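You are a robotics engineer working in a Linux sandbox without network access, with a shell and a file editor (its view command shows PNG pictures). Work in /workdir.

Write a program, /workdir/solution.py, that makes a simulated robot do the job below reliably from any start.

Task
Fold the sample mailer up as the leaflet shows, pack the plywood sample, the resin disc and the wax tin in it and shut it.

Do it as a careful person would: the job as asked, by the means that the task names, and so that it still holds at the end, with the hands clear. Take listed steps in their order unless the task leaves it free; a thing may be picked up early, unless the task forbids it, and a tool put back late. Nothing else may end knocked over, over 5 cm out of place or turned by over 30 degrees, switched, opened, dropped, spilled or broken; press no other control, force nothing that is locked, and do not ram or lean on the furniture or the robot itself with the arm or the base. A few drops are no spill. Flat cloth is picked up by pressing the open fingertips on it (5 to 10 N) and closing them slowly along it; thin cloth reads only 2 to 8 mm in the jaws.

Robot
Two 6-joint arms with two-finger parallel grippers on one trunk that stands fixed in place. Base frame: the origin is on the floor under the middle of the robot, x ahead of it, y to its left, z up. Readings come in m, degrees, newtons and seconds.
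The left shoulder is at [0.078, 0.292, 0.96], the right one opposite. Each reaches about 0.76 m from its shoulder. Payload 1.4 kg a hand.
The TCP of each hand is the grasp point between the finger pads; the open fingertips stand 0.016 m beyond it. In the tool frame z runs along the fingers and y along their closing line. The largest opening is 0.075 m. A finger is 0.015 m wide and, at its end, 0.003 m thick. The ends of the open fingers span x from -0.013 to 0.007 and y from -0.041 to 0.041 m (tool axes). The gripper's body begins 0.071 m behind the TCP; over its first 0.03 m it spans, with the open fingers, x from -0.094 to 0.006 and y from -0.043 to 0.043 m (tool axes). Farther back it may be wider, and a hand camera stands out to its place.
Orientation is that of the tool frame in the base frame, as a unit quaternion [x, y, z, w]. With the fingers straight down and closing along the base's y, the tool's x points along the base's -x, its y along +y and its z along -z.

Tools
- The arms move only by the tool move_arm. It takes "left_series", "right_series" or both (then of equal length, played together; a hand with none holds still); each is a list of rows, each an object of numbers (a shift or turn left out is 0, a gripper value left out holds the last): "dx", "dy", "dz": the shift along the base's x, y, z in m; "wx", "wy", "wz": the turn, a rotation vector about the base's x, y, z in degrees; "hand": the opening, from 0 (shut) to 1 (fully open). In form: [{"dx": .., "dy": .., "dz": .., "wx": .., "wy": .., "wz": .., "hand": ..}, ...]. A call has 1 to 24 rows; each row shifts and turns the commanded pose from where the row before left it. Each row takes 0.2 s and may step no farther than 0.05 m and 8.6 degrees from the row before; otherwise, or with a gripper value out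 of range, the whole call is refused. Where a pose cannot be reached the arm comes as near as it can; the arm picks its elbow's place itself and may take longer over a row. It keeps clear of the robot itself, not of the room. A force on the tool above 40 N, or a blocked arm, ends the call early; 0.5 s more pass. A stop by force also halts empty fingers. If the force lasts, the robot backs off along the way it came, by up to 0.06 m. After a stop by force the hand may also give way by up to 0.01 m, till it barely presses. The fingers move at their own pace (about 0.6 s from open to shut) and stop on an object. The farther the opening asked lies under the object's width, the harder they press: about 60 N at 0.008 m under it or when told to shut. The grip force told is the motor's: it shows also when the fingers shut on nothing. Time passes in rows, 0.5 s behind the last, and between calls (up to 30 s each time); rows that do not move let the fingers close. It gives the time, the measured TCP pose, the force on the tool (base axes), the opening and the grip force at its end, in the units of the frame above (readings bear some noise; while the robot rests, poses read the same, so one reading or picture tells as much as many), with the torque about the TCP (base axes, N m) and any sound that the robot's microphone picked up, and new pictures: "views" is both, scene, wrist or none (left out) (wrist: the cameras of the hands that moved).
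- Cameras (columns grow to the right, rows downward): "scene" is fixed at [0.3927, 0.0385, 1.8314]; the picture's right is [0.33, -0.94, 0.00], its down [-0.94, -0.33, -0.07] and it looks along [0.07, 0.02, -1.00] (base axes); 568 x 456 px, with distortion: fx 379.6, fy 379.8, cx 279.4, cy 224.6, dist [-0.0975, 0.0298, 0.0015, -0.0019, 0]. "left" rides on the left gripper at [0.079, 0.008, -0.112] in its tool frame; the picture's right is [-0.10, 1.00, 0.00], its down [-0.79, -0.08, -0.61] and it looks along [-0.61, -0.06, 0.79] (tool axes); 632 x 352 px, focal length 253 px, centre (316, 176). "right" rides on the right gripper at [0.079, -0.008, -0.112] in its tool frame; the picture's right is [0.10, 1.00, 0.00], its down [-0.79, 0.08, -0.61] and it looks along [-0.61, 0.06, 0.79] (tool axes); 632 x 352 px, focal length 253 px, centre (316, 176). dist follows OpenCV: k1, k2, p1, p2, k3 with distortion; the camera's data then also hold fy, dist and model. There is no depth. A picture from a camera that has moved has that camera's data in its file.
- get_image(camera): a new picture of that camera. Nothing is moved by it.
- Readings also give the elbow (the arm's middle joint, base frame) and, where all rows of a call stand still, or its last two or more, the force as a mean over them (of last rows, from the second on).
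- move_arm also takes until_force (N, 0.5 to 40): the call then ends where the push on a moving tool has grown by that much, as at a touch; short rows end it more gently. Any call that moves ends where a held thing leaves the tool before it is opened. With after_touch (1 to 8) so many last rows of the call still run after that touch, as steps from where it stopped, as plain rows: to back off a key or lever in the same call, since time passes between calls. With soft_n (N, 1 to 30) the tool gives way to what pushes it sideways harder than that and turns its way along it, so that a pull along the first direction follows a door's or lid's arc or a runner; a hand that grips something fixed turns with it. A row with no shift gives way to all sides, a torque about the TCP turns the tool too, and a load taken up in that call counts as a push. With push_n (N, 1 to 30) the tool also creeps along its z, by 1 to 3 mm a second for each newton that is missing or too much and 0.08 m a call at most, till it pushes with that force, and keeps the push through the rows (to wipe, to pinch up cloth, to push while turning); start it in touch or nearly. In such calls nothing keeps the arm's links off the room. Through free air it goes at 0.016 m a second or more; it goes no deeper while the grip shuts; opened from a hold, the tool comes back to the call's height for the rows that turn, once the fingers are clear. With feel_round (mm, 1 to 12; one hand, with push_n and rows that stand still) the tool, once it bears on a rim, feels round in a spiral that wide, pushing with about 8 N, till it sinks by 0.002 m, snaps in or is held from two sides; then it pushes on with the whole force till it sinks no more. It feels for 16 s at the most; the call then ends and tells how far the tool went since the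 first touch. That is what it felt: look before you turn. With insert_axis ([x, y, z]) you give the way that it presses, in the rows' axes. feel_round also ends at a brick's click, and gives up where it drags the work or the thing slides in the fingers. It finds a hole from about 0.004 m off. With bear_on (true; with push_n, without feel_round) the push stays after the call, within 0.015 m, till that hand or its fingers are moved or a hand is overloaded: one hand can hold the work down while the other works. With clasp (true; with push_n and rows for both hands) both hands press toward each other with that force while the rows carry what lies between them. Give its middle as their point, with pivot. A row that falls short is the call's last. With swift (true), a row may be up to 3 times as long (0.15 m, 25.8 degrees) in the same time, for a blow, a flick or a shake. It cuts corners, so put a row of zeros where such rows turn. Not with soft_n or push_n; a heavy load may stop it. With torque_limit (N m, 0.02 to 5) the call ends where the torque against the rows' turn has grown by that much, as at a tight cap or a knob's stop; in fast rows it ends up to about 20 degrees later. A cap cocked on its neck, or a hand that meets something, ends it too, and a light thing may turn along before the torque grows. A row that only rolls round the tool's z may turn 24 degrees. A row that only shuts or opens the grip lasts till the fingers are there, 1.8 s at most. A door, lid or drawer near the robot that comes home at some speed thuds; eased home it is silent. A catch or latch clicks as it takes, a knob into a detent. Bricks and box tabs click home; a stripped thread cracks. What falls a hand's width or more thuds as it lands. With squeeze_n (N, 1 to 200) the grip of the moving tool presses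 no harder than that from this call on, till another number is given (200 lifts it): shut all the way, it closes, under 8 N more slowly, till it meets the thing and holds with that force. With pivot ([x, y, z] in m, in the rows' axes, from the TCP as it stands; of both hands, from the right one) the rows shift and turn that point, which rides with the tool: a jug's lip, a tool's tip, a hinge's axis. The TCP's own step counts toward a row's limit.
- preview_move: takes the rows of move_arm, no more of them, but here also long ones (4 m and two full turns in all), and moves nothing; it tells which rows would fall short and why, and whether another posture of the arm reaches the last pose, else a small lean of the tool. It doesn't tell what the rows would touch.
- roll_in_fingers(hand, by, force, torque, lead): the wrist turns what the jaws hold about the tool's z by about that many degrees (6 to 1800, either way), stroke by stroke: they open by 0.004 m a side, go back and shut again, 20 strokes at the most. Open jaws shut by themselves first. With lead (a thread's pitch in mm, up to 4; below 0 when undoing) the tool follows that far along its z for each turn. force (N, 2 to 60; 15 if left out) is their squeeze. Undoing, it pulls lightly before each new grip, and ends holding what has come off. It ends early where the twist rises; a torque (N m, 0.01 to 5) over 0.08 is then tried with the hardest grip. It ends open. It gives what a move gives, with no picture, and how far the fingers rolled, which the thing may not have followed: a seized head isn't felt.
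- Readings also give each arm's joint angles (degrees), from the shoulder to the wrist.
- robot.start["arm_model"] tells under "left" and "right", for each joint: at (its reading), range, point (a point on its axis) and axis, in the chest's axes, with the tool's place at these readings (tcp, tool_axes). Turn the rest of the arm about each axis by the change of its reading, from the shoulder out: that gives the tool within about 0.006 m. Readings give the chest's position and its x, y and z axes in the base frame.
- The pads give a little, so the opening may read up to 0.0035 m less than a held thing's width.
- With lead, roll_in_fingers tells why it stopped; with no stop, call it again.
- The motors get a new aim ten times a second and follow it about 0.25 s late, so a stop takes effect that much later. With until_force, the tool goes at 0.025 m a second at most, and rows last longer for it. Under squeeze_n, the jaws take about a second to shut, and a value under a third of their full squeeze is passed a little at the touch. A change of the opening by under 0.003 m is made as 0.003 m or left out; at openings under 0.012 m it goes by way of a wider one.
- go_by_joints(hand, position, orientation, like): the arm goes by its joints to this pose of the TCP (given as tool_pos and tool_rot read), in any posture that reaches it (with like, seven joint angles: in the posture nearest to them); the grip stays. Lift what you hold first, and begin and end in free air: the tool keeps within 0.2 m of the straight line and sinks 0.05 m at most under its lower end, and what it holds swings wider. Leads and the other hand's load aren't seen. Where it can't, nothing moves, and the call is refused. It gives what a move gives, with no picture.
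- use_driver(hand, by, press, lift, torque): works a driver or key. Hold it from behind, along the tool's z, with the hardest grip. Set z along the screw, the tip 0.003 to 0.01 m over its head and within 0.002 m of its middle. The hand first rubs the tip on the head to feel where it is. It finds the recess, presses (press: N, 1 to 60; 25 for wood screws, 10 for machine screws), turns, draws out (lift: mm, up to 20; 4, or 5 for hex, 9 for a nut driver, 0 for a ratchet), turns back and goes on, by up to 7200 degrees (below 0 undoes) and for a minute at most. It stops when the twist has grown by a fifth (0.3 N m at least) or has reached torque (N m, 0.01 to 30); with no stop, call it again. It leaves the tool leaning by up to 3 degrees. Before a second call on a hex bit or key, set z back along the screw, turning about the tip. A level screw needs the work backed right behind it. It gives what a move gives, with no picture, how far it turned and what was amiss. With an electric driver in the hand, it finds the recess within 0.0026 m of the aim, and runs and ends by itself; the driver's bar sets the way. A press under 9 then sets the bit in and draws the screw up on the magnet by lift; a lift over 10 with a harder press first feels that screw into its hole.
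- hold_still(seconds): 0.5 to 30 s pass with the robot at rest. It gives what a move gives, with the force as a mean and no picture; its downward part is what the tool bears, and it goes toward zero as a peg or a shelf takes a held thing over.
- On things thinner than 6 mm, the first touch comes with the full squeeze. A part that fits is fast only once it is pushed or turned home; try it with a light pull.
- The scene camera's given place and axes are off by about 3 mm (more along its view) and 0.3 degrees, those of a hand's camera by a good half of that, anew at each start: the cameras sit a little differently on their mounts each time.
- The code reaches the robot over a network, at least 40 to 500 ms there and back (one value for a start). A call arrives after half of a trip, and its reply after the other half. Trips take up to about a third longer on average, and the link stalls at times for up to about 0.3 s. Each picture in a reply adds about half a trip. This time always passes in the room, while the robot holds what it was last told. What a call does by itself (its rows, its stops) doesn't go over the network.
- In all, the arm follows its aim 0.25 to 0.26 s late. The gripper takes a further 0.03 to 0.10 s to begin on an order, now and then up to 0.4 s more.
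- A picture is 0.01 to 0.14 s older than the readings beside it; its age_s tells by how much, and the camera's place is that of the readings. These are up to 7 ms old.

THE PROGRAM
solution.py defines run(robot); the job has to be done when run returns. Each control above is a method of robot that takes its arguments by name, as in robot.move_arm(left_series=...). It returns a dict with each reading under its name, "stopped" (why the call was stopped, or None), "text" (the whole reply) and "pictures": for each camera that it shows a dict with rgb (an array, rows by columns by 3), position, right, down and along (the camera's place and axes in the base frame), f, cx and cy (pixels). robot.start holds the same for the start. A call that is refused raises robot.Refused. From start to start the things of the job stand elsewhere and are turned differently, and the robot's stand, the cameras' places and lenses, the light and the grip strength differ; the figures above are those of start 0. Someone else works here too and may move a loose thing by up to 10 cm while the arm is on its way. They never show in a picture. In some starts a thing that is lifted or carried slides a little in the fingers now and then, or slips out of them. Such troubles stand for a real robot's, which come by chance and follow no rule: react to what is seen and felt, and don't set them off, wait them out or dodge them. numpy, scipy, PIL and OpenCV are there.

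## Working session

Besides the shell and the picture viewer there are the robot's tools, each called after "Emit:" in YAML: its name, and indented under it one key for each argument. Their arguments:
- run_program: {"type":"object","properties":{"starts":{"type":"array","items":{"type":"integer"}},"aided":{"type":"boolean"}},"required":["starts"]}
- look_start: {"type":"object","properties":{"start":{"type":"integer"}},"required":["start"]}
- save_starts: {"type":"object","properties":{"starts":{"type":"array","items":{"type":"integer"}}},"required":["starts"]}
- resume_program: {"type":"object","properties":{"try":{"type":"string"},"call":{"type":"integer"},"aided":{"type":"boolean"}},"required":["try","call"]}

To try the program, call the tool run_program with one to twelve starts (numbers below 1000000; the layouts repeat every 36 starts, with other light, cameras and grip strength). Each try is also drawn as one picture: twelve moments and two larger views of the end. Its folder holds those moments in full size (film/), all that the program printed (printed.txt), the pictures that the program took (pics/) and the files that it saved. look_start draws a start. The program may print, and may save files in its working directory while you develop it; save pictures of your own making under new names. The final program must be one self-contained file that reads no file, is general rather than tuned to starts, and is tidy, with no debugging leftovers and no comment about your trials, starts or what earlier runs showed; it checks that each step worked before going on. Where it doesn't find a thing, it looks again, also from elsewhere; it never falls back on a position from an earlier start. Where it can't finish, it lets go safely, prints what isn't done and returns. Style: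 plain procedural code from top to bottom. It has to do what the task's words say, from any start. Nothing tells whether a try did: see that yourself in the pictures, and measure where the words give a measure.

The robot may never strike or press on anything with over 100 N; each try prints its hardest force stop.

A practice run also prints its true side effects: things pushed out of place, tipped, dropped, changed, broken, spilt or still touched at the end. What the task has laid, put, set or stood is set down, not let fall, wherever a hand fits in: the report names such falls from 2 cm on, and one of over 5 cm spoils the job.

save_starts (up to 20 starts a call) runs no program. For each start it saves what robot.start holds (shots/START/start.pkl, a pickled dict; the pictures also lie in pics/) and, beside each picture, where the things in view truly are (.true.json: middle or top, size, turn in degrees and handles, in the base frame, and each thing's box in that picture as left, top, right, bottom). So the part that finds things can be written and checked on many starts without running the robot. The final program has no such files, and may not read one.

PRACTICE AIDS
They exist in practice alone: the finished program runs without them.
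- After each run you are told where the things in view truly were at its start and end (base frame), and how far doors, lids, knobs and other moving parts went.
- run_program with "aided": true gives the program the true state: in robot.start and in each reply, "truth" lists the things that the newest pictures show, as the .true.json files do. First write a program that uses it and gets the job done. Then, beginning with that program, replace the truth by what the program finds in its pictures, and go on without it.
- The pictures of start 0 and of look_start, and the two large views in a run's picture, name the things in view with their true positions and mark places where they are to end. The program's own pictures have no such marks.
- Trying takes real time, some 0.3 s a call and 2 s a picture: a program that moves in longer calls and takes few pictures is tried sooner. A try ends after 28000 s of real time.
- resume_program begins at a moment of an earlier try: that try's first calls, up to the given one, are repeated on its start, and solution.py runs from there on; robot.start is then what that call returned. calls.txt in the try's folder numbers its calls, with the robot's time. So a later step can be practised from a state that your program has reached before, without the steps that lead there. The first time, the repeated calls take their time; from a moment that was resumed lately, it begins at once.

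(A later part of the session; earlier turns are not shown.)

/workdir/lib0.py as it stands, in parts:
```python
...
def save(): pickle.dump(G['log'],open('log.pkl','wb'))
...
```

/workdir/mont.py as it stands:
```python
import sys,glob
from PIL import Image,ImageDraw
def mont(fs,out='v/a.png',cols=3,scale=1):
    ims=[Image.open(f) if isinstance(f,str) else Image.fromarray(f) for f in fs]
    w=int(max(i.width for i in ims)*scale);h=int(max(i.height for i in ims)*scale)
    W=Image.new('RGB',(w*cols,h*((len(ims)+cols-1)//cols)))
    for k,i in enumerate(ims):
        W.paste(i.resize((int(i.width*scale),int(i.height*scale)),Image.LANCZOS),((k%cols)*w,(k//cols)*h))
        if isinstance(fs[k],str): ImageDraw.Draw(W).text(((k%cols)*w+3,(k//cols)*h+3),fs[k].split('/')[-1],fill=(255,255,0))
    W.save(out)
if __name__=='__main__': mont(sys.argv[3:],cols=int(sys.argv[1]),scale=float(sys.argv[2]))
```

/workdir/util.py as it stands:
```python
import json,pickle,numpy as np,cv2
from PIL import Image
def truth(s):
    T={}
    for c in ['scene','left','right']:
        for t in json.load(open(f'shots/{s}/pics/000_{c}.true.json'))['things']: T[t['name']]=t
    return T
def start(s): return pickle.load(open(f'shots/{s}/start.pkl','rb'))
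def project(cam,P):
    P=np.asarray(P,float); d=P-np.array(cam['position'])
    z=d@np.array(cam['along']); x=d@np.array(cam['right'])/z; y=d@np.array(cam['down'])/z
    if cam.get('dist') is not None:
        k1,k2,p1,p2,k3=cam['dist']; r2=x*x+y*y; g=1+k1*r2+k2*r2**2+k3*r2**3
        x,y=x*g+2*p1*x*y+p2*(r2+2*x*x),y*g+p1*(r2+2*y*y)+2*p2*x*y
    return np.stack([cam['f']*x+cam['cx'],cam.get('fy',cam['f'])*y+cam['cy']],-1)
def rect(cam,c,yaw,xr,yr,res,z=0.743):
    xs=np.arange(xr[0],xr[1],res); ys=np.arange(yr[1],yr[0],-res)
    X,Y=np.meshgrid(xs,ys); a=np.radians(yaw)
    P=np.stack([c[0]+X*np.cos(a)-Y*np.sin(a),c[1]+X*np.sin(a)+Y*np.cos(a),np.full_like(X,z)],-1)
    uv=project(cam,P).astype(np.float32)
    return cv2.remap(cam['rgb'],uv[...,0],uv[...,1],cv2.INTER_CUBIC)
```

View /workdir/v/a.png

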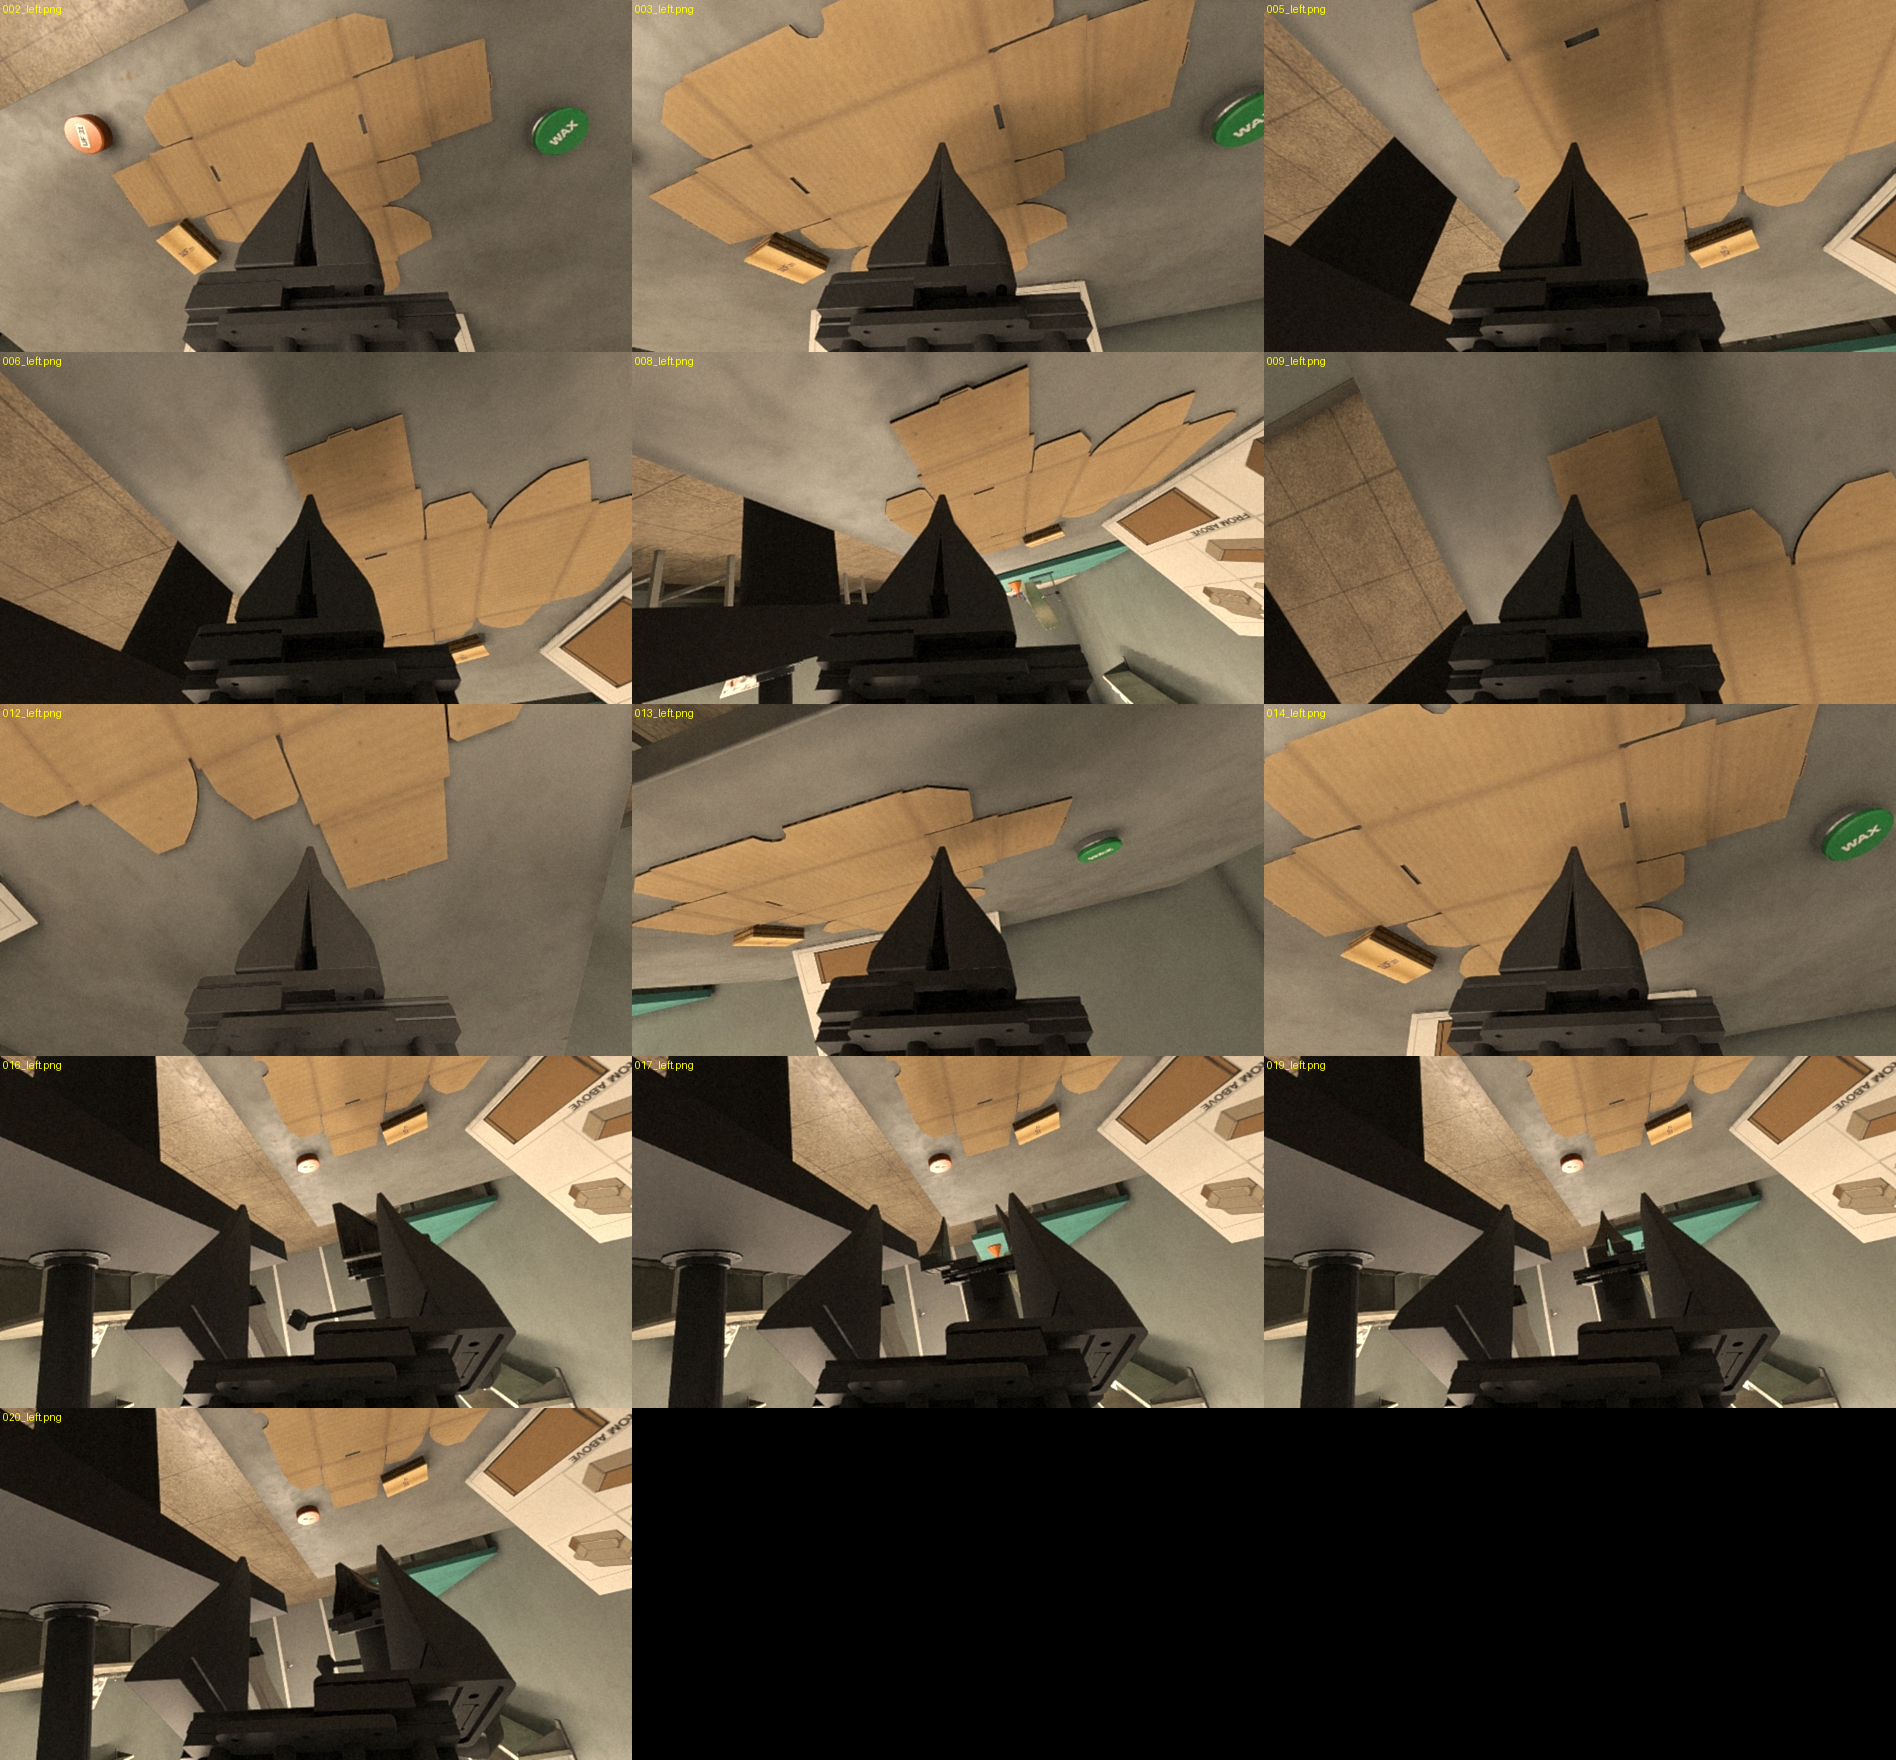

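```bash
cd /workdir; python3 - <<'E'
import pickle,numpy as np
from scipy.spatial.transform import Rotation as Rot
np.set_printoptions(precision=4,suppress=True,linewidth=200)
L=pickle.load(open('runs/004_start1/log.pkl','rb'))
for tag,r,l,rr in L:
    print(tag,r['left_joint angles'],r['left_tool_pos'],[x for x in r['text'].split('\n') if not x.startswith(('left_','right_','time','chest'))])
print([t['name'] for t in L[3][1].get('truth',[])])
from util import *
# zero model
def fkz(m):
    at=np.array(m['at']);P=[np.array(p) for p in m['point']];A=[np.array(a) for a in m['axis']];tcp=np.array(m['tcp']);X=np.array(m['tool_axes']).T
    ref=np.array([0,0,0,90,90,90,0])
    for j in range(7):
        if j==2: continue
        R=Rot.from_rotvec(A[j]/np.linalg.norm(A[j])*np.radians(ref[j]-at[j])).as_matrix()
        for k in range(j+1,7): P[k]=P[j]+R@(P[k]-P[j]);A[k]=R@A[k]
        tcp=P[j]+R@(tcp-P[j]);X=R@X
    return np.array(P),np.array(A),tcp,X
for s in (0,1,5):
  for h in('left','right'):
    P,A,t,X=fkz(start(s)['arm_model'][h]);print(h,P.ravel(),A.ravel().round(3),t,X.ravel().round(3))
E
```

```text
 [7.8, 3.2, 0.0, 108.1, 68.8, 89.9, -51.9] [0.3197, 0.2991, 0.9502] ["left joints allow a turn about the tool's z of: [60.0, -180.0]", "right joints allow a turn about the tool's z of: [110.0, -130.0]"]
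cal [22.8, 50.0, 0.0, 57.0, 87.5, 85.9, 8.7] [0.3955, 0.1384, 0.8942] ['left hand out of reach, approached as far as the arm can: row 8 (row 8: joint 4 at its end (1 is at the shoulder); short by 0.028 m and 7.0 degrees)', "left joints allow a turn about the tool's z of: [130.0, -110.0]"]
cal [26.1, 36.9, 0.0, 94.3, 45.4, 93.4, 12.7] [0.3955, 0.1361, 0.8119] ["left joints allow a turn about the tool's z of: [130.0, -110.0]"]
cal [30.9, 30.6, 0.0, 104.7, 41.0, 86.9, -71.9] [0.3954, 0.1375, 0.8125] ["left joints allow a turn about the tool's z of: [40.0, -200.0]"]
cal [5.9, 22.8, 0.0, 119.5, 35.7, 85.7, -96.9] [0.3944, 0.2968, 0.8033] ["left joints allow a turn about the tool's z of: [20.0, -220.0]"]
cal [-9.8, 25.7, 0.0, 117.3, 41.4, 55.7, -113.6] [0.395, 0.2962, 0.8037] ["left joints allow a turn about the tool's z of: [0.0, -240.0]"]
cal [24.1, 35.6, 0.0, 109.5, 44.1, 113.7, -77.7] [0.3956, 0.2657, 0.8031] ["left joints allow a turn about the tool's z of: [40.0, -200.0]"]
cal [0.0, 48.8, 0.0, 77.5, 58.9, 85.5, 62.9] [0.4696, 0.2477, 0.803] ["left joints allow a turn about the tool's z of: [190.0, -50.0]"]
cal [-0.7, 44.7, 0.0, 84.7, 52.4, 84.7, 75.8] [0.4756, 0.247, 0.8034] ["left joints allow a turn about the tool's z of: [200.0, -40.0]"]
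cal [29.7, 3.5, 0.0, 149.8, -1.0, 108.1, 18.0] [0.3156, 0.1984, 0.8029] ["left hand out of reach, approached as far as the arm can: row 14 (row 14: the arm would meet the robot's body; short by 0.01 m and 5.0 degrees)", "left joints allow a turn about the tool's z of: [140.0, -100.0]"]
cal [25.0, 39.9, 0.0, 89.0, 49.7, 94.1, 17.0] [0.4055, 0.1379, 0.8138] ["left joints allow a turn about the tool's z of: [140.0, -100.0]"]
look [11.3, -1.8, 0.0, 112.6, 57.1, 53.9, -81.8] [0.3467, 0.1784, 0.9629] ["left joints allow a turn about the tool's z of: [30.0, -210.0]", "right joints allow a turn about the tool's z of: [80.0, -160.0]"]
look [11.3, -1.9, 0.0, 112.6, 57.1, 53.9, -81.8] [0.3466, 0.1784, 0.9628] ["left joints allow a turn about the tool's z of: [30.0, -210.0]", "right joints allow a turn about the tool's z of: [170.0, -70.0]"]
look [11.3, -1.9, 0.0, 112.6, 57.1, 53.9, -81.8] [0.3465, 0.1784, 0.9628] ["left joints allow a turn about the tool's z of: [30.0, -210.0]", "right joints allow a turn about the tool's z of: [170.0, -70.0]"]
look [11.3, -1.9, 0.0, 112.6, 57.1, 53.9, -81.8] [0.3465, 0.1784, 0.9628] ["left joints allow a turn about the tool's z of: [30.0, -210.0]", "right joints allow a turn about the tool's z of: [120.0, -110.0]"]
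['sample mailer', 'plywood sample', 'sample mailer inside', 'resin disc', 'wax tin', 'sample mailer front wall', 'sample mailer left outer wall', 'sample mailer left front ear', 'sample mailer back wall', 'sample mailer left wall top', 'sample mailer left back ear', 'sample mailer left inner wall', 'sample mailer right front ear', 'sample mailer lid', 'sample mailer right outer wall', 'sample mailer left lid wing']
left [ 0.06    0.3    -0.0409  0.08    0.2999  0.      0.08    0.2999  0.      0.08    0.2999  0.264   0.325   0.3     0.324   0.3645  0.3     0.2501  0.325   0.3     0.2147] [ 0.  0. -1.  0.  1.  0.  0.  0.  0.  0.  1. -0.  0.  1. -0.  1. -0.  0. -0.  0.  1.] [0.281  0.3    0.0837] [-1. -0.  0.  0.  1. -0. -0. -0. -1.]
right [ 0.06   -0.3    -0.0409  0.08   -0.3     0.      0.08   -0.3     0.      0.08   -0.3     0.264   0.325  -0.3     0.324   0.3645 -0.3     0.25    0.325  -0.3     0.2147] [ 0.  0.  1. -0.  1.  0.  0.  0.  0. -0.  1.  0. -0.  1.  0. -1. -0. -0.  0.  0. -1.] [ 0.2811 -0.2999  0.0837] [-1.  0.  0.  0.  1.  0. -0.  0. -1.]
left [ 0.06    0.3    -0.0409  0.08    0.3     0.      0.08    0.3     0.      0.08    0.2999  0.264   0.325   0.3     0.324   0.3645  0.3     0.25    0.325   0.3     0.2147] [ 0.  0. -1. -0.  1.  0.  0.  0.  0. -0.  1.  0. -0.  1.  0.  1.  0.  0. -0.  0.  1.] [0.2811 0.3    0.0837] [-1. -0.  0. -0.  1. -0. -0.  0. -1.]
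right [ 0.06   -0.3    -0.0409  0.08   -0.3     0.      0.08   -0.3     0.      0.08   -0.2999  0.264   0.325  -0.3     0.324   0.3645 -0.3     0.25    0.3249 -0.3     0.2147] [ 0.  0.  1. -0.  1.  0.  0.  0.  0. -0.  1. -0. -0.  1. -0. -1. -0. -0.  0. -0. -1.] [ 0.281  -0.3     0.0837] [-1. -0.  0. -0.  1. -0. -0. -0. -1.]
left [ 0.06    0.3    -0.0409  0.08    0.3    -0.      0.08    0.3    -0.      0.08    0.2999  0.264   0.325   0.2999  0.324   0.3645  0.3     0.25    0.325   0.3     0.2147] [ 0.  0. -1.  0.  1.  0.  0.  0.  0.  0.  1.  0.  0.  1.  0.  1. -0.  0. -0. -0.  1.] [0.281  0.3    0.0837] [-1.  0.  0.  0.  1.  0. -0.  0. -1.]
right [ 0.06   -0.3    -0.0409  0.08   -0.3     0.      0.08   -0.3     0.      0.08   -0.3     0.264   0.325  -0.3     0.3241  0.3645 -0.3     0.25    0.325  -0.3     0.2148] [ 0.  0.  1.  0.  1.  0.  0.  0.  0.  0.  1.  0.  0.  1. -0. -1.  0. -0.  0.  0. -1.] [ 0.281  -0.3     0.0837] [-1. -0.  0. -0.  1.  0. -0.  0. -1.]
```

```bash
cd /workdir
cat > geo.py <<'E'
import numpy as np, cv2
from scipy.spatial.transform import Rotation as Rot
TH=0.0026
def mirror(p): return [(-x,y) for x,y in p][::-1]
def flip(p): return [(x,-y) for x,y in p][::-1]
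EAR=[(94.8,50),(136,50),(136,87),(112,102),(94.8,102)]
WING=[(87,107),(100,112),(113,121),(126,135),(136,150),(136,171),(87,187)]
NOTCH=[(-11*np.cos(a),-104+11*np.sin(a)) for a in np.linspace(0,np.pi,7)]
PAN={ # name: parent, hinge point, hinge axis, outline
'base':(None,None,None,[(-98.2,-46.5),(98.2,-46.5),(98.2,46.5),(-98.2,46.5)]),
'front':('base',(0,-46.5),(-1,0),[(-94.8,-104)]+NOTCH+[(94.8,-104),(94.8,-46.5),(-94.8,-46.5)]),
'back':('base',(0,46.5),(1,0),[(-94.8,46.5),(94.8,46.5),(94.8,104.5),(-94.8,104.5)]),
'lid':('back',(0,104.5),(1,0),[(-87,104.5),(87,104.5),(87,194.3),(-87,194.3)]),
'flap':('lid',(0,194.3),(1,0),[(-81,194.3),(81,194.3),(81,226),(78,236),(71,243),(61,246),(-61,246),(-71,243),(-78,236),(-81,226)]),
}
for s,n in((1,'R'),(-1,'L')):
    m=(lambda p:p) if s>0 else mirror
    PAN['fear'+n]=('front',(s*94.8,0),(0,-s),m(flip(EAR)))
    PAN['bear'+n]=('back',(s*94.8,0),(0,-s),m(EAR))
    PAN['wing'+n]=('lid',(s*87,0),(0,-s),m(WING))
    PAN['outer'+n]=('base',(s*98.2,0),(0,-s),m([(98.2,-47.5),(156.2,-47.5),(156.2,47.5),(98.2,47.5)]))
    PAN['top'+n]=('outer'+n,(s*156.2,0),(0,-s),m([(156.2,-44),(163.1,-44),(163.1,44),(156.2,44)]))
    PAN['inner'+n]=('top'+n,(s*163.1,0),(0,-s),m([(163.1,-43.5),(219,-41),(219,41),(163.1,43.5)]))
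E
cat > fit0.py <<'E'
from util import *
from geo import *
from scipy.optimize import least_squares
def outline():
    P=[];N=[]
    polys=[np.array(v[3],np.float32) for v in PAN.values()]
    for p in polys:
        for a,b in zip(p,np.roll(p,-1,0)):
            L=np.linalg.norm(b-a); t=(b-a)/L; n=np.array([t[1],-t[0]])
            for f in (np.arange(max(1,int(L/4)))+.5)/max(1,int(L/4)):
                q=a+f*(b-a); o=q+5*n
                if all(cv2.pointPolygonTest(pp,(float(o[0]),float(o[1])),True)<-0.5 for pp in polys): P.append(q);N.append(n)
    return np.array(P)/1000,np.array(N)
OP,ON=outline()
def feat(rgb):
    b=cv2.GaussianBlur(rgb.astype(np.float32),(0,0),0.8)
    return np.log((b[...,0]+8)/(b[...,2]+8)), b.max(-1)
def camx(cam,x,piv):
    R=Rot.from_rotvec(x[:3]).as_matrix(); c=dict(cam)
    for k in('right','down','along'): c[k]=R@np.array(cam[k])
    c['position']=piv+R@(np.array(cam['position'])-piv)+x[3:6]
    return c
def samp(F,uv): return cv2.remap(F,uv[...,0].astype(np.float32),uv[...,1].astype(np.float32),cv2.INTER_LINEAR,borderValue=np.nan)
def fit(cam,c,yaw,piv,mask=None):
    a=np.radians(yaw);R=np.array([[np.cos(a),-np.sin(a)],[np.sin(a),np.cos(a)]])
    P=np.c_[OP@R.T+c[:2],np.full(len(OP),0.74+TH)]; N=np.c_[ON@R.T,np.zeros(len(OP))]
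    F,V=feat(cam['rgb']); F[cv2.dilate((V<62).astype(np.uint8),np.ones((1,1)))>0]=np.nan
    if mask is not None: F[mask]=np.nan
    x=np.zeros(6)
    for rng in(30,30,20,12,8,5,3,3):
        cc=camx(cam,x,piv); front=(P-cc['position'])@cc['along']>0.03
        uv=project(cc,P); t=project(cc,P+0.001*np.c_[-N[:,1],N[:,0],N[:,2]])-uv; t/=np.linalg.norm(t,axis=1)[:,None]
        n=np.c_[t[:,1],-t[:,0]]; n*=np.sign(((project(cc,P+0.001*N)-uv)*n).sum(1))[:,None]
        s=np.arange(-rng-2,rng+2.1,.5); pr=samp(F,uv[:,None]+s[None,:,None]*n[:,None])
        g=np.nan_to_num(pr[:,:-6]-pr[:,6:]); g=np.where(np.nan_to_num(pr[:,:-6])>0.6,g,0); k=g.argmax(1); ok=(g.max(1)>0.25)&front
        d=s[3:-3][k]; tgt=uv+d[:,None]*n
        f=lambda x:np.r_[((project(camx(cam,x,piv),P[ok])-tgt[ok])*n[ok]).sum(1),x[:3]/0.06,x[3:]/0.01]
        x=least_squares(f,x,loss='cauchy',f_scale=max(0.7,rng/5),x_scale=[.01]*3+[.002]*3).x
    r=f(x)[:-6]
    return x,camx(cam,x,piv),ok.sum(),np.median(abs(r)),project(camx(cam,x,piv),P)
def true_pose(T):
    m=T['sample mailer']; src=[[0,0]];dst=[m['centre'][:2]]
    nm={'front wall':(0,-75.3),'back wall':(0,75.6),'lid':(0,149.4),'tuck flap':(0,220)}
    for sd,s in(('left',-1),('right',1)):
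        nm.update({sd+' inner wall':(s*191.3,0),sd+' wall top':(s*159.8,0),sd+' outer wall':(s*127.5,0),sd+' front ear':(s*114.9,-74),sd+' back ear':(s*114.9,74),sd+' lid wing':(s*107.8,149.2)})
    for k,v in nm.items():
        if 'sample mailer '+k in T and abs(T['sample mailer '+k]['now'])<1: src.append(np.array(v)/1000);dst.append(T['sample mailer '+k]['centre'][:2])
    a=np.array(src)@[1,1j];b=np.array(dst)@[1,1j]; z=((b-b.mean())*np.conj(a-a.mean())).sum();z/=abs(z);t=b.mean()-z*a.mean()
    return np.array([t.real,t.imag]),np.degrees(np.angle(z))
if __name__=='__main__':
  np.set_printoptions(precision=1,suppress=True,linewidth=200)
  from mont import mont
  ims=[];RI=[];D=[]
  for s in(1,15):
    c,yaw=true_pose(truth(s))
    for tag,r,l,rr in pickle.load(open(f'runs/004_start{s}/log.pkl','rb')):
        for h,cam in (r.get('pictures') or {}).items():
            if h=='scene':continue
            x,cc,n,e,uv=fit(cam,c,yaw,np.array(r[h+'_tool_pos']))
            print(s,h,np.array(r[h+'_joint angles']),'rot',np.degrees(x[:3]),'pos',x[3:]*1000,n,round(e,2))
            im=cam['rgb'].copy()
            for u in uv:
                if abs(u).max()<2000: cv2.circle(im,(int(round(u[0])),int(round(u[1]))),1,(0,0,255),-1)
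            if tag=='cal':
                ims.append(im); RI.append(rect(cc,c,yaw,(-0.26,0.26),(-0.14,0.28),0.0004,0.74+TH))
  mont(ims[:9],cols=3); np.save('v/ri.npy',np.array(RI))
E
python3 fit0.py
```

```text
1 left [22.8 50.   0.  57.  87.5 85.9  8.7] rot [-0.3 -0.8 -2.4] pos [ 3.8  2.5 -5.1] 68 0.45
1 left [26.1 36.9  0.  94.3 45.4 93.4 12.7] rot [ 6.9 -2.2 -1.1] pos [  6.9  -8.5 -17.5] 52 1.27
1 left [ 30.9  30.6   0.  104.7  41.   86.9 -71.9] rot [-4.8 11.2  1.4] pos [ 17.3  10.8 -21.6] 31 0.37
1 left [  5.9  22.8   0.  119.5  35.7  85.7 -96.9] rot [ 5.2 -2.4 -2.3] pos [ 4.  -6.9  6.7] 60 0.59
1 left [  -9.8   25.7    0.   117.3   41.4   55.7 -113.6] rot [ 0.1 -1.8 -1.9] pos [ 6.4 -7.4  2.3] 102 0.45
1 left [ 24.1  35.6   0.  109.5  44.1 113.7 -77.7] rot [-1.9 -2.1 -1.7] pos [ 3.  -0.2 -5.5] 21 0.29
1 left [-0.7 44.7  0.  84.7 52.4 84.7 75.8] rot [ 2.2  0.6 -1.5] pos [-2.2 -6.7 -1.6] 22 0.15
1 left [ 29.7   3.5   0.  149.8  -1.  108.1  18. ] rot [6.4 4.  2.4] pos [  0.2 -19.9   9.2] 90 0.5
1 left [25.  39.9  0.  89.  49.7 94.1 17. ] rot [ 4.7 -3.8 -3.4] pos [  4.    2.5 -20.3] 46 0.86
1 right [36.  35.9  0.  75.5 68.6 90.  36.1] rot [ 26.5  -1.6 -21.8] pos [0.3 0.2 8.3] 14 0.86
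1 left [ 11.3  -1.8   0.  112.6  57.1  53.9 -81.8] rot [ 0.3  9.7 -2. ] pos [52.   4.  -0.8] 41 0.37
1 right [ 44.5  35.1   0.   77.1  68.   90.  -45.3] rot [  0.2  -1.6 -21. ] pos [ 3.4 -0.3  1.2] 5 0.13
1 left [ 11.3  -1.9   0.  112.6  57.1  53.9 -81.8] rot [-28.4   4.5   4.2] pos [ -12.5  -11.3 -146.6] 59 0.43
1 right [ 44.5  35.1   0.   77.   68.   90.  -45.2] rot [  0.2  -1.4 -20.6] pos [ 3.2 -0.3  1.1] 6 0.1
1 left [ 11.3  -1.9   0.  112.6  57.1  53.9 -81.8] rot [-27.7   4.4   3.9] pos [ -11.    -6.2 -142.6] 58 0.5
1 right [40.4 38.4  0.  71.5 70.2 89.9 -4.6] rot [  4.7  -0.9 -16.6] pos [ 1.9 11.5  0.6] 12 0.1
1 left [ 11.3  -1.9   0.  112.6  57.1  53.9 -81.8] rot [-28.7   4.3   4. ] pos [ -13.2  -14.7 -147.9] 63 0.41
15 left [22.4 49.2  0.  57.7 87.6 86.2  6.8] rot [0. 0. 0.] pos [0. 0. 0.] 0 nan
15 left [25.5 35.5  0.  95.1 45.8 93.6 10.3] rot [0. 0. 0.] pos [0. 0. 0.] 0 nan
15 left [ 30.3  28.7   0.  106.8  40.4  86.8 -74.2] rot [0. 0. 0.] pos [0. 0. 0.] 0 nan
15 left [  4.6  21.6   0.  120.4  35.8  85.6 -99.8] rot [ 0.9 13.2  2.7] pos [-0.1 -0.1 -1.3] 13 0.5
15 left [ -11.4   25.6    0.   116.7   43.    55.5 -117. ] rot [-10.5  -7.8 -11.8] pos [ -3.3  -0.5 -90.6] 61 0.36
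15 left [ 23.1  33.4   0.  111.8  42.9 113.3 -80.8] rot [0. 0. 0.] pos [0. 0. 0.] 0 nan
15 left [-1.5 44.8  0.  83.9 53.5 84.9 73.3] rot [0. 0. 0.] pos [0. 0. 0.] 0 nan
15 left [ 28.4   1.8   0.  150.4  -0.3 107.7  15.7] rot [ 4.5 -0.2  0.4] pos [-25.5   2.3  -0.4] 14 0.46
15 left [24.1 39.   0.  89.9 50.  94.3 14.9] rot [0. 0. 0.] pos [0. 0. 0.] 0 nan
15 right [36.1 35.3  0.  76.7 67.8 89.5 36. ] rot [0. 0. 0.] pos [0. 0. 0.] 0 nan
15 left [  9.6  -2.5   0.  112.5  58.4  53.5 -84.3] rot [-23.5 -15.9  -1. ] pos [  -2.1   -1.6 -207.6] 22 0.29
15 right [ 44.4  35.    0.   77.3  68.   89.8 -45.4] rot [0. 0. 0.] pos [0. 0. 0.] 0 nan
15 left [  9.7  -2.7   0.  112.6  58.4  53.5 -84.3] rot [-22.3 -16.2   0.4] pos [   0.5    0.2 -208.3] 36 0.2
15 right [ 44.3  34.7   0.   77.4  67.8  89.8 -45.6] rot [0. 0. 0.] pos [0. 0. 0.] 0 nan
15 left [  9.7  -2.7   0.  112.6  58.4  53.5 -84.3] rot [-2.9  1.5 -6.2] pos [ -1.4 148.1  -1.1] 43 0.85
15 right [40.4 38.1  0.  71.8 70.  89.9 -4.9] rot [0. 0. 0.] pos [0. 0. 0.] 0 nan
15 left [  9.7  -2.7   0.  112.6  58.4  53.5 -84.3] rot [-24.5 -17.5  -0.2] pos [  -0.2   -0.1 -216.2] 9 0.07
numpy/_core/fromnumeric.py:3860: RuntimeWarning: Mean of empty slice.
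  return _methods._mean(a, axis=axis, dtype=dtype,
numpy/_core/_methods.py:144: RuntimeWarning: invalid value encountered in scalar divide
  ret = ret.dtype.type(ret / rcount)
```

View /workdir/v/a.png

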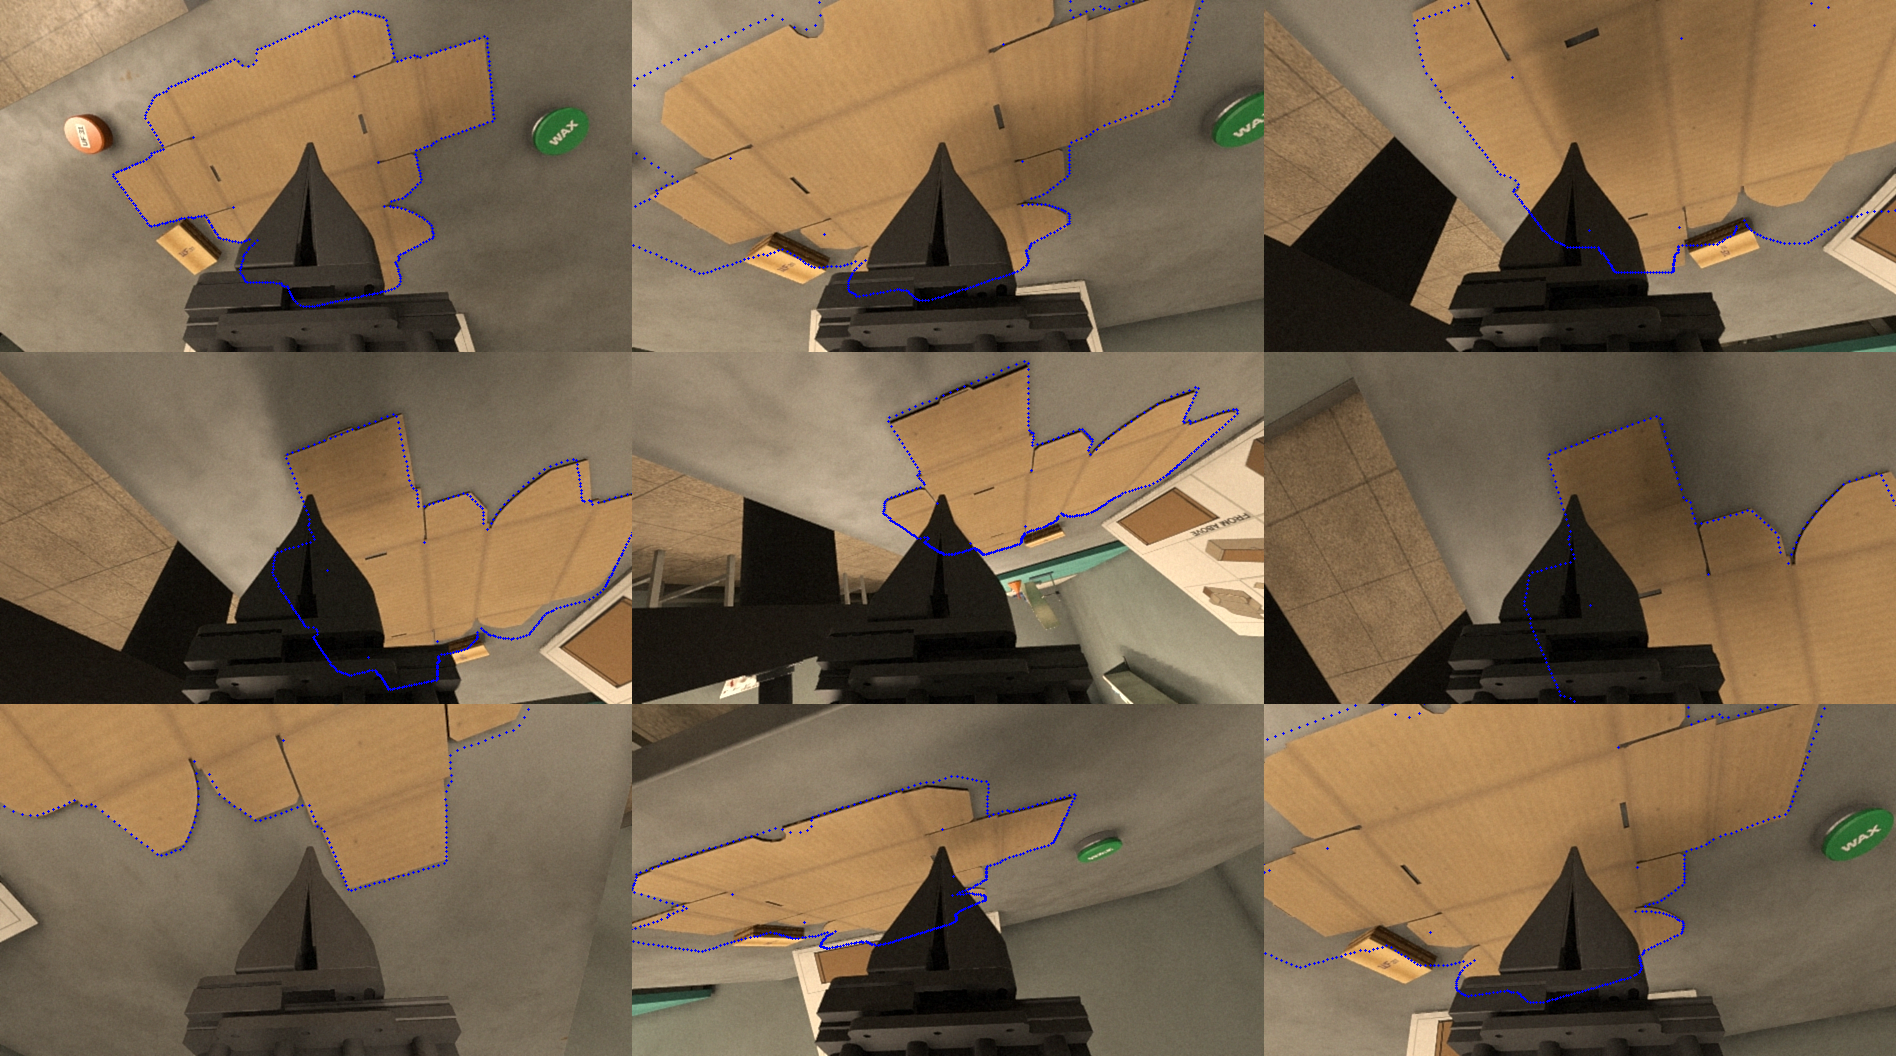

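```bash
cd /workdir; python3 - <<'E'
from fit0 import *
np.set_printoptions(precision=2,suppress=True,linewidth=200)
for s in range(0,36,2):
    S=start(s); c,yaw=true_pose(truth(s)); a=np.radians(yaw);R=np.array([[np.cos(a),-np.sin(a)],[np.sin(a),np.cos(a)]])
    out=''
    for h in('scene','left','right'):
        cam=S['pictures'][h]; im=cv2.GaussianBlur(cam['rgb'].astype(np.float32),(0,0),1)
        res=[]
        for o in(-0.02,0.025):
            P=np.c_[(OP+o*ON)@R.T+c,np.full(len(OP),0.742)]; uv=project(cam,P).round().astype(int)
            ok=(uv[:,0]>=0)&(uv[:,0]<im.shape[1])&(uv[:,1]>=0)&(uv[:,1]<(im.shape[0] if h=='scene' else 140))
            v=im[uv[ok,1],uv[ok,0]]
            res.append(np.median(v,0) if len(v)>20 else np.ones(3))
        out+=f" | {res[0].astype(int)} {res[1].astype(int)} {np.log(res[0][0]/res[0][2]):.2f} {np.log(res[1][0]/res[1][2]):.2f}"
    print(s,out)
from mont import mont
ims=[]
for f in ['runs/004_start1/pics/006_left.png','runs/004_start15/pics/006_left.png','shots/2/pics/000_left.png','shots/25/pics/000_right.png']:
    im=np.array(Image.open(f).convert('RGB'));F,V=feat(im); ims+=[im,cv2.applyColorMap(np.clip(F*250,0,255).astype(np.uint8),cv2.COLORMAP_TURBO)[...,::-1]]
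mont(ims,cols=2,scale=.9)
E
```

```text
0  | [144 101  66] [105  88  73] 0.77 0.37 | [137  99  65] [101  84  64] 0.74 0.45 | [122  87  57] [77 62 51] 0.76 0.39
2  | [180 144 102] [135 125 108] 0.57 0.22 | [177 144 102] [126 112  96] 0.55 0.27 | [186 150 107] [134 124 110] 0.55 0.20
4  | [155 119  77] [113 102  82] 0.70 0.32 | [125  94  65] [110  88  64] 0.65 0.54 | [1 1 1] [1 1 1] 0.00 0.00
6  | [198 158 111] [153 141 127] 0.58 0.19 | [168 149 111] [134 137 133] 0.41 0.01 | [212 167 121] [1 1 1] 0.55 0.00
8  | [149 110  74] [109  95  77] 0.70 0.35 | [135 105  72] [110  94  74] 0.62 0.38 | [151 113  76] [87 69 51] 0.69 0.54
10  | [141 109  73] [110 101  85] 0.65 0.25 | [168 129  86] [130 116  98] 0.66 0.28 | [1 1 1] [1 1 1] 0.00 0.00
12  | [142 106  70] [121 106  85] 0.71 0.35 | [150 117  78] [116 106  89] 0.66 0.26 | [185 142  94] [142 124 101] 0.68 0.34
14  | [159 124  86] [125 114 100] 0.61 0.22 | [153 122  86] [120 112  96] 0.57 0.22 | [141 109  81] [113 101  87] 0.56 0.26
16  | [145 109  71] [98 85 67] 0.71 0.37 | [160 123  83] [129 116  93] 0.66 0.33 | [134 105  71] [108  96  81] 0.64 0.29
18  | [147 119  84] [110 104  91] 0.55 0.19 | [162 122  81] [121 107  91] 0.68 0.28 | [170 152 122] [168 151 121] 0.33 0.33
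20  | [120  89  56] [93 82 67] 0.75 0.32 | [142 113  75] [110 103  85] 0.64 0.25 | [133  99  63] [98 86 70] 0.75 0.34
22  | [157 121  83] [120 109  93] 0.64 0.25 | [153 115  79] [118 103  90] 0.66 0.27 | [172 114  71] [1 1 1] 0.87 0.00
24  | [179 146 101] [131 121 105] 0.57 0.22 | [177 140  95] [132 119 101] 0.63 0.26 | [217 167 114] [167 144 114] 0.64 0.38
26  | [170 131  85] [128 115  94] 0.69 0.30 | [155 125  85] [121 113  97] 0.60 0.22 | [166 128  90] [135 121  99] 0.61 0.31
28  | [138 104  68] [101  90  73] 0.71 0.32 | [134  98  65] [104  91  77] 0.72 0.30 | [131  99  66] [100  92  80] 0.68 0.22
30  | [137 102  69] [96 86 73] 0.69 0.27 | [127  99  69] [107  95  72] 0.60 0.39 | [141 108  72] [103  92  73] 0.67 0.35
32  | [154 121  82] [114 106  90] 0.63 0.24 | [152 120  79] [115 102  85] 0.65 0.30 | [1 1 1] [1 1 1] 0.00 0.00
34  | [118  94  67] [88 84 74] 0.57 0.17 | [119  92  64] [95 88 73] 0.62 0.27 | [133  99  68] [95 84 73] 0.67 0.26
```

View /workdir/v/a.png

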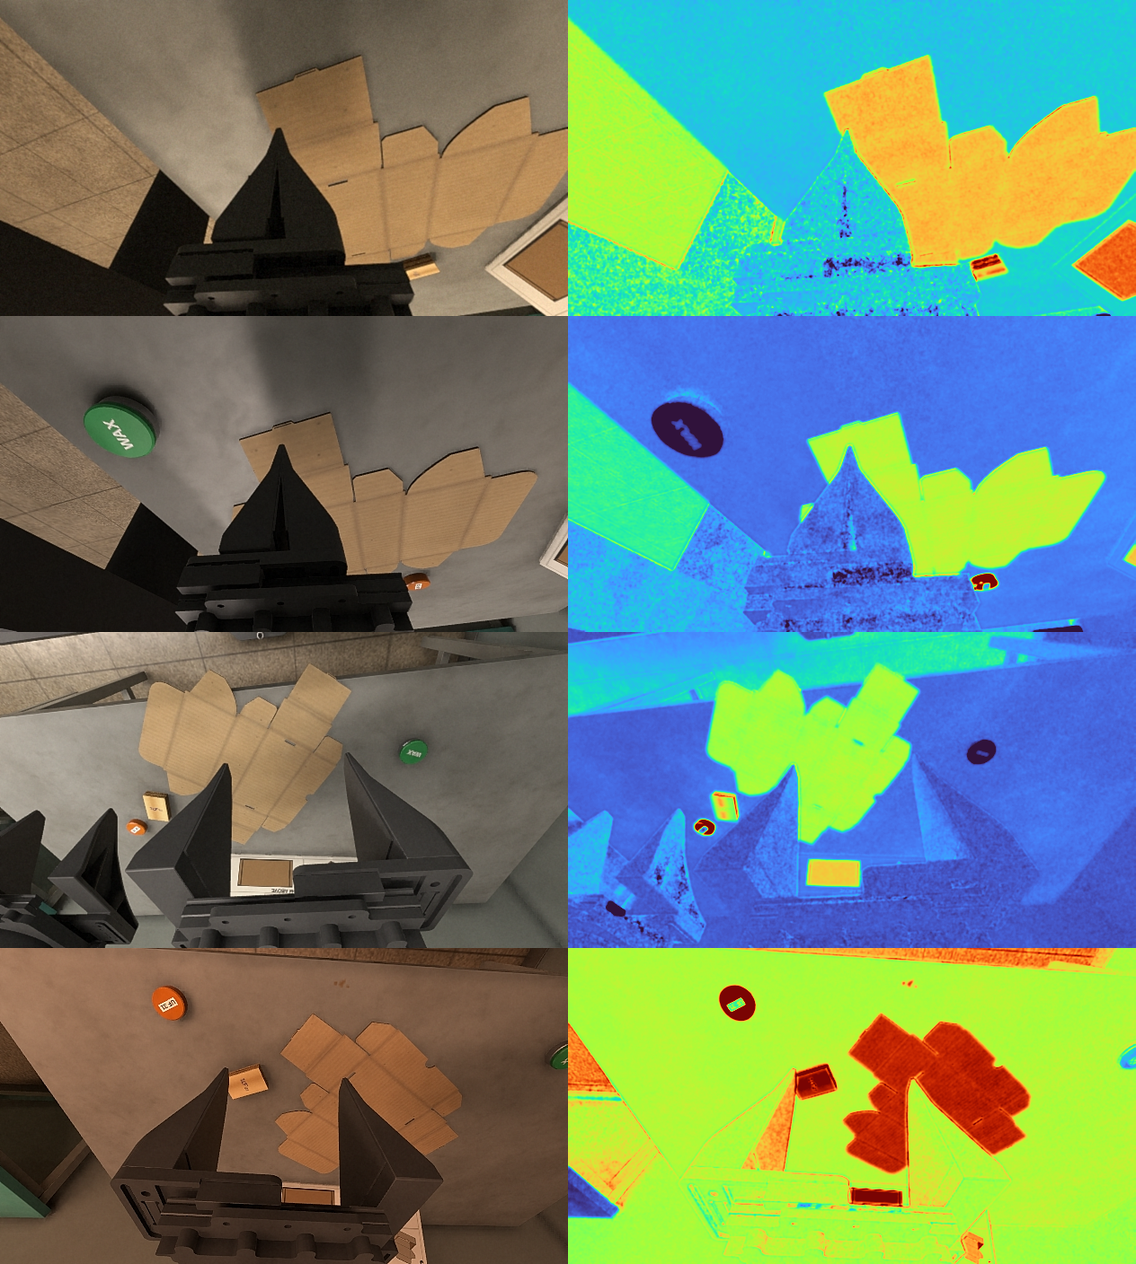

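```bash
cd /workdir
cat >> geo.py <<'E'
def hand_parts(op):
    parts=[]
    for s in(1,-1):
        y=op/2
        parts.append(np.array([[x,s*(y+t),z] for z,xs,ts in((0.016,(-0.009,0.006),(0,0.003)),(-0.012,(-0.02,0.006),(0,0.007))) for x in xs for t in ts]))
        parts.append(np.array([[x,s*(y+t),z] for z,xs,ts in((-0.012,(-0.02,0.006),(0,0.007)),(-0.06,(-0.06,0.006),(0,0.027)),(-0.071,(-0.08,0.006),(0,0.027))) for x in xs for t in ts]))
    parts.append(np.array([[x,y,z] for x in(-0.094,0.006) for y in(-0.047,0.047) for z in(-0.071,-0.101)]))
    return parts
E
python3 - <<'E'
from fit0 import *
from mont import mont
L=pickle.load(open('runs/004_start1/log.pkl','rb'))
ims=[]
for i in(8,11,12,13):
    r=L[i][1]; cam=r['pictures']['left']; k=2 if i==8 else 3
    im=(255*(cam['rgb']/255)**.55).astype(np.uint8); im=cv2.resize(im,None,fx=k,fy=k,interpolation=cv2.INTER_CUBIC)
    for h in('left','right'):
        R=Rot.from_quat(r[h+'_tool_rot']).as_matrix();p=np.array(r[h+'_tool_pos'])
        if h=='right' : continue
        for P in hand_parts(r[h+'_opening']):
            uv=(project(cam,P@R.T+p)+.5)*k
            if abs(uv).max()<9000: cv2.polylines(im,[cv2.convexHull(uv.astype(np.int32))],True,(0,255,255),1)
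    ims.append(im[:,:] if k==2 else im[300:1056,330:1600])
mont(ims,cols=2,scale=.75)
E
```

```text
(no output)
```

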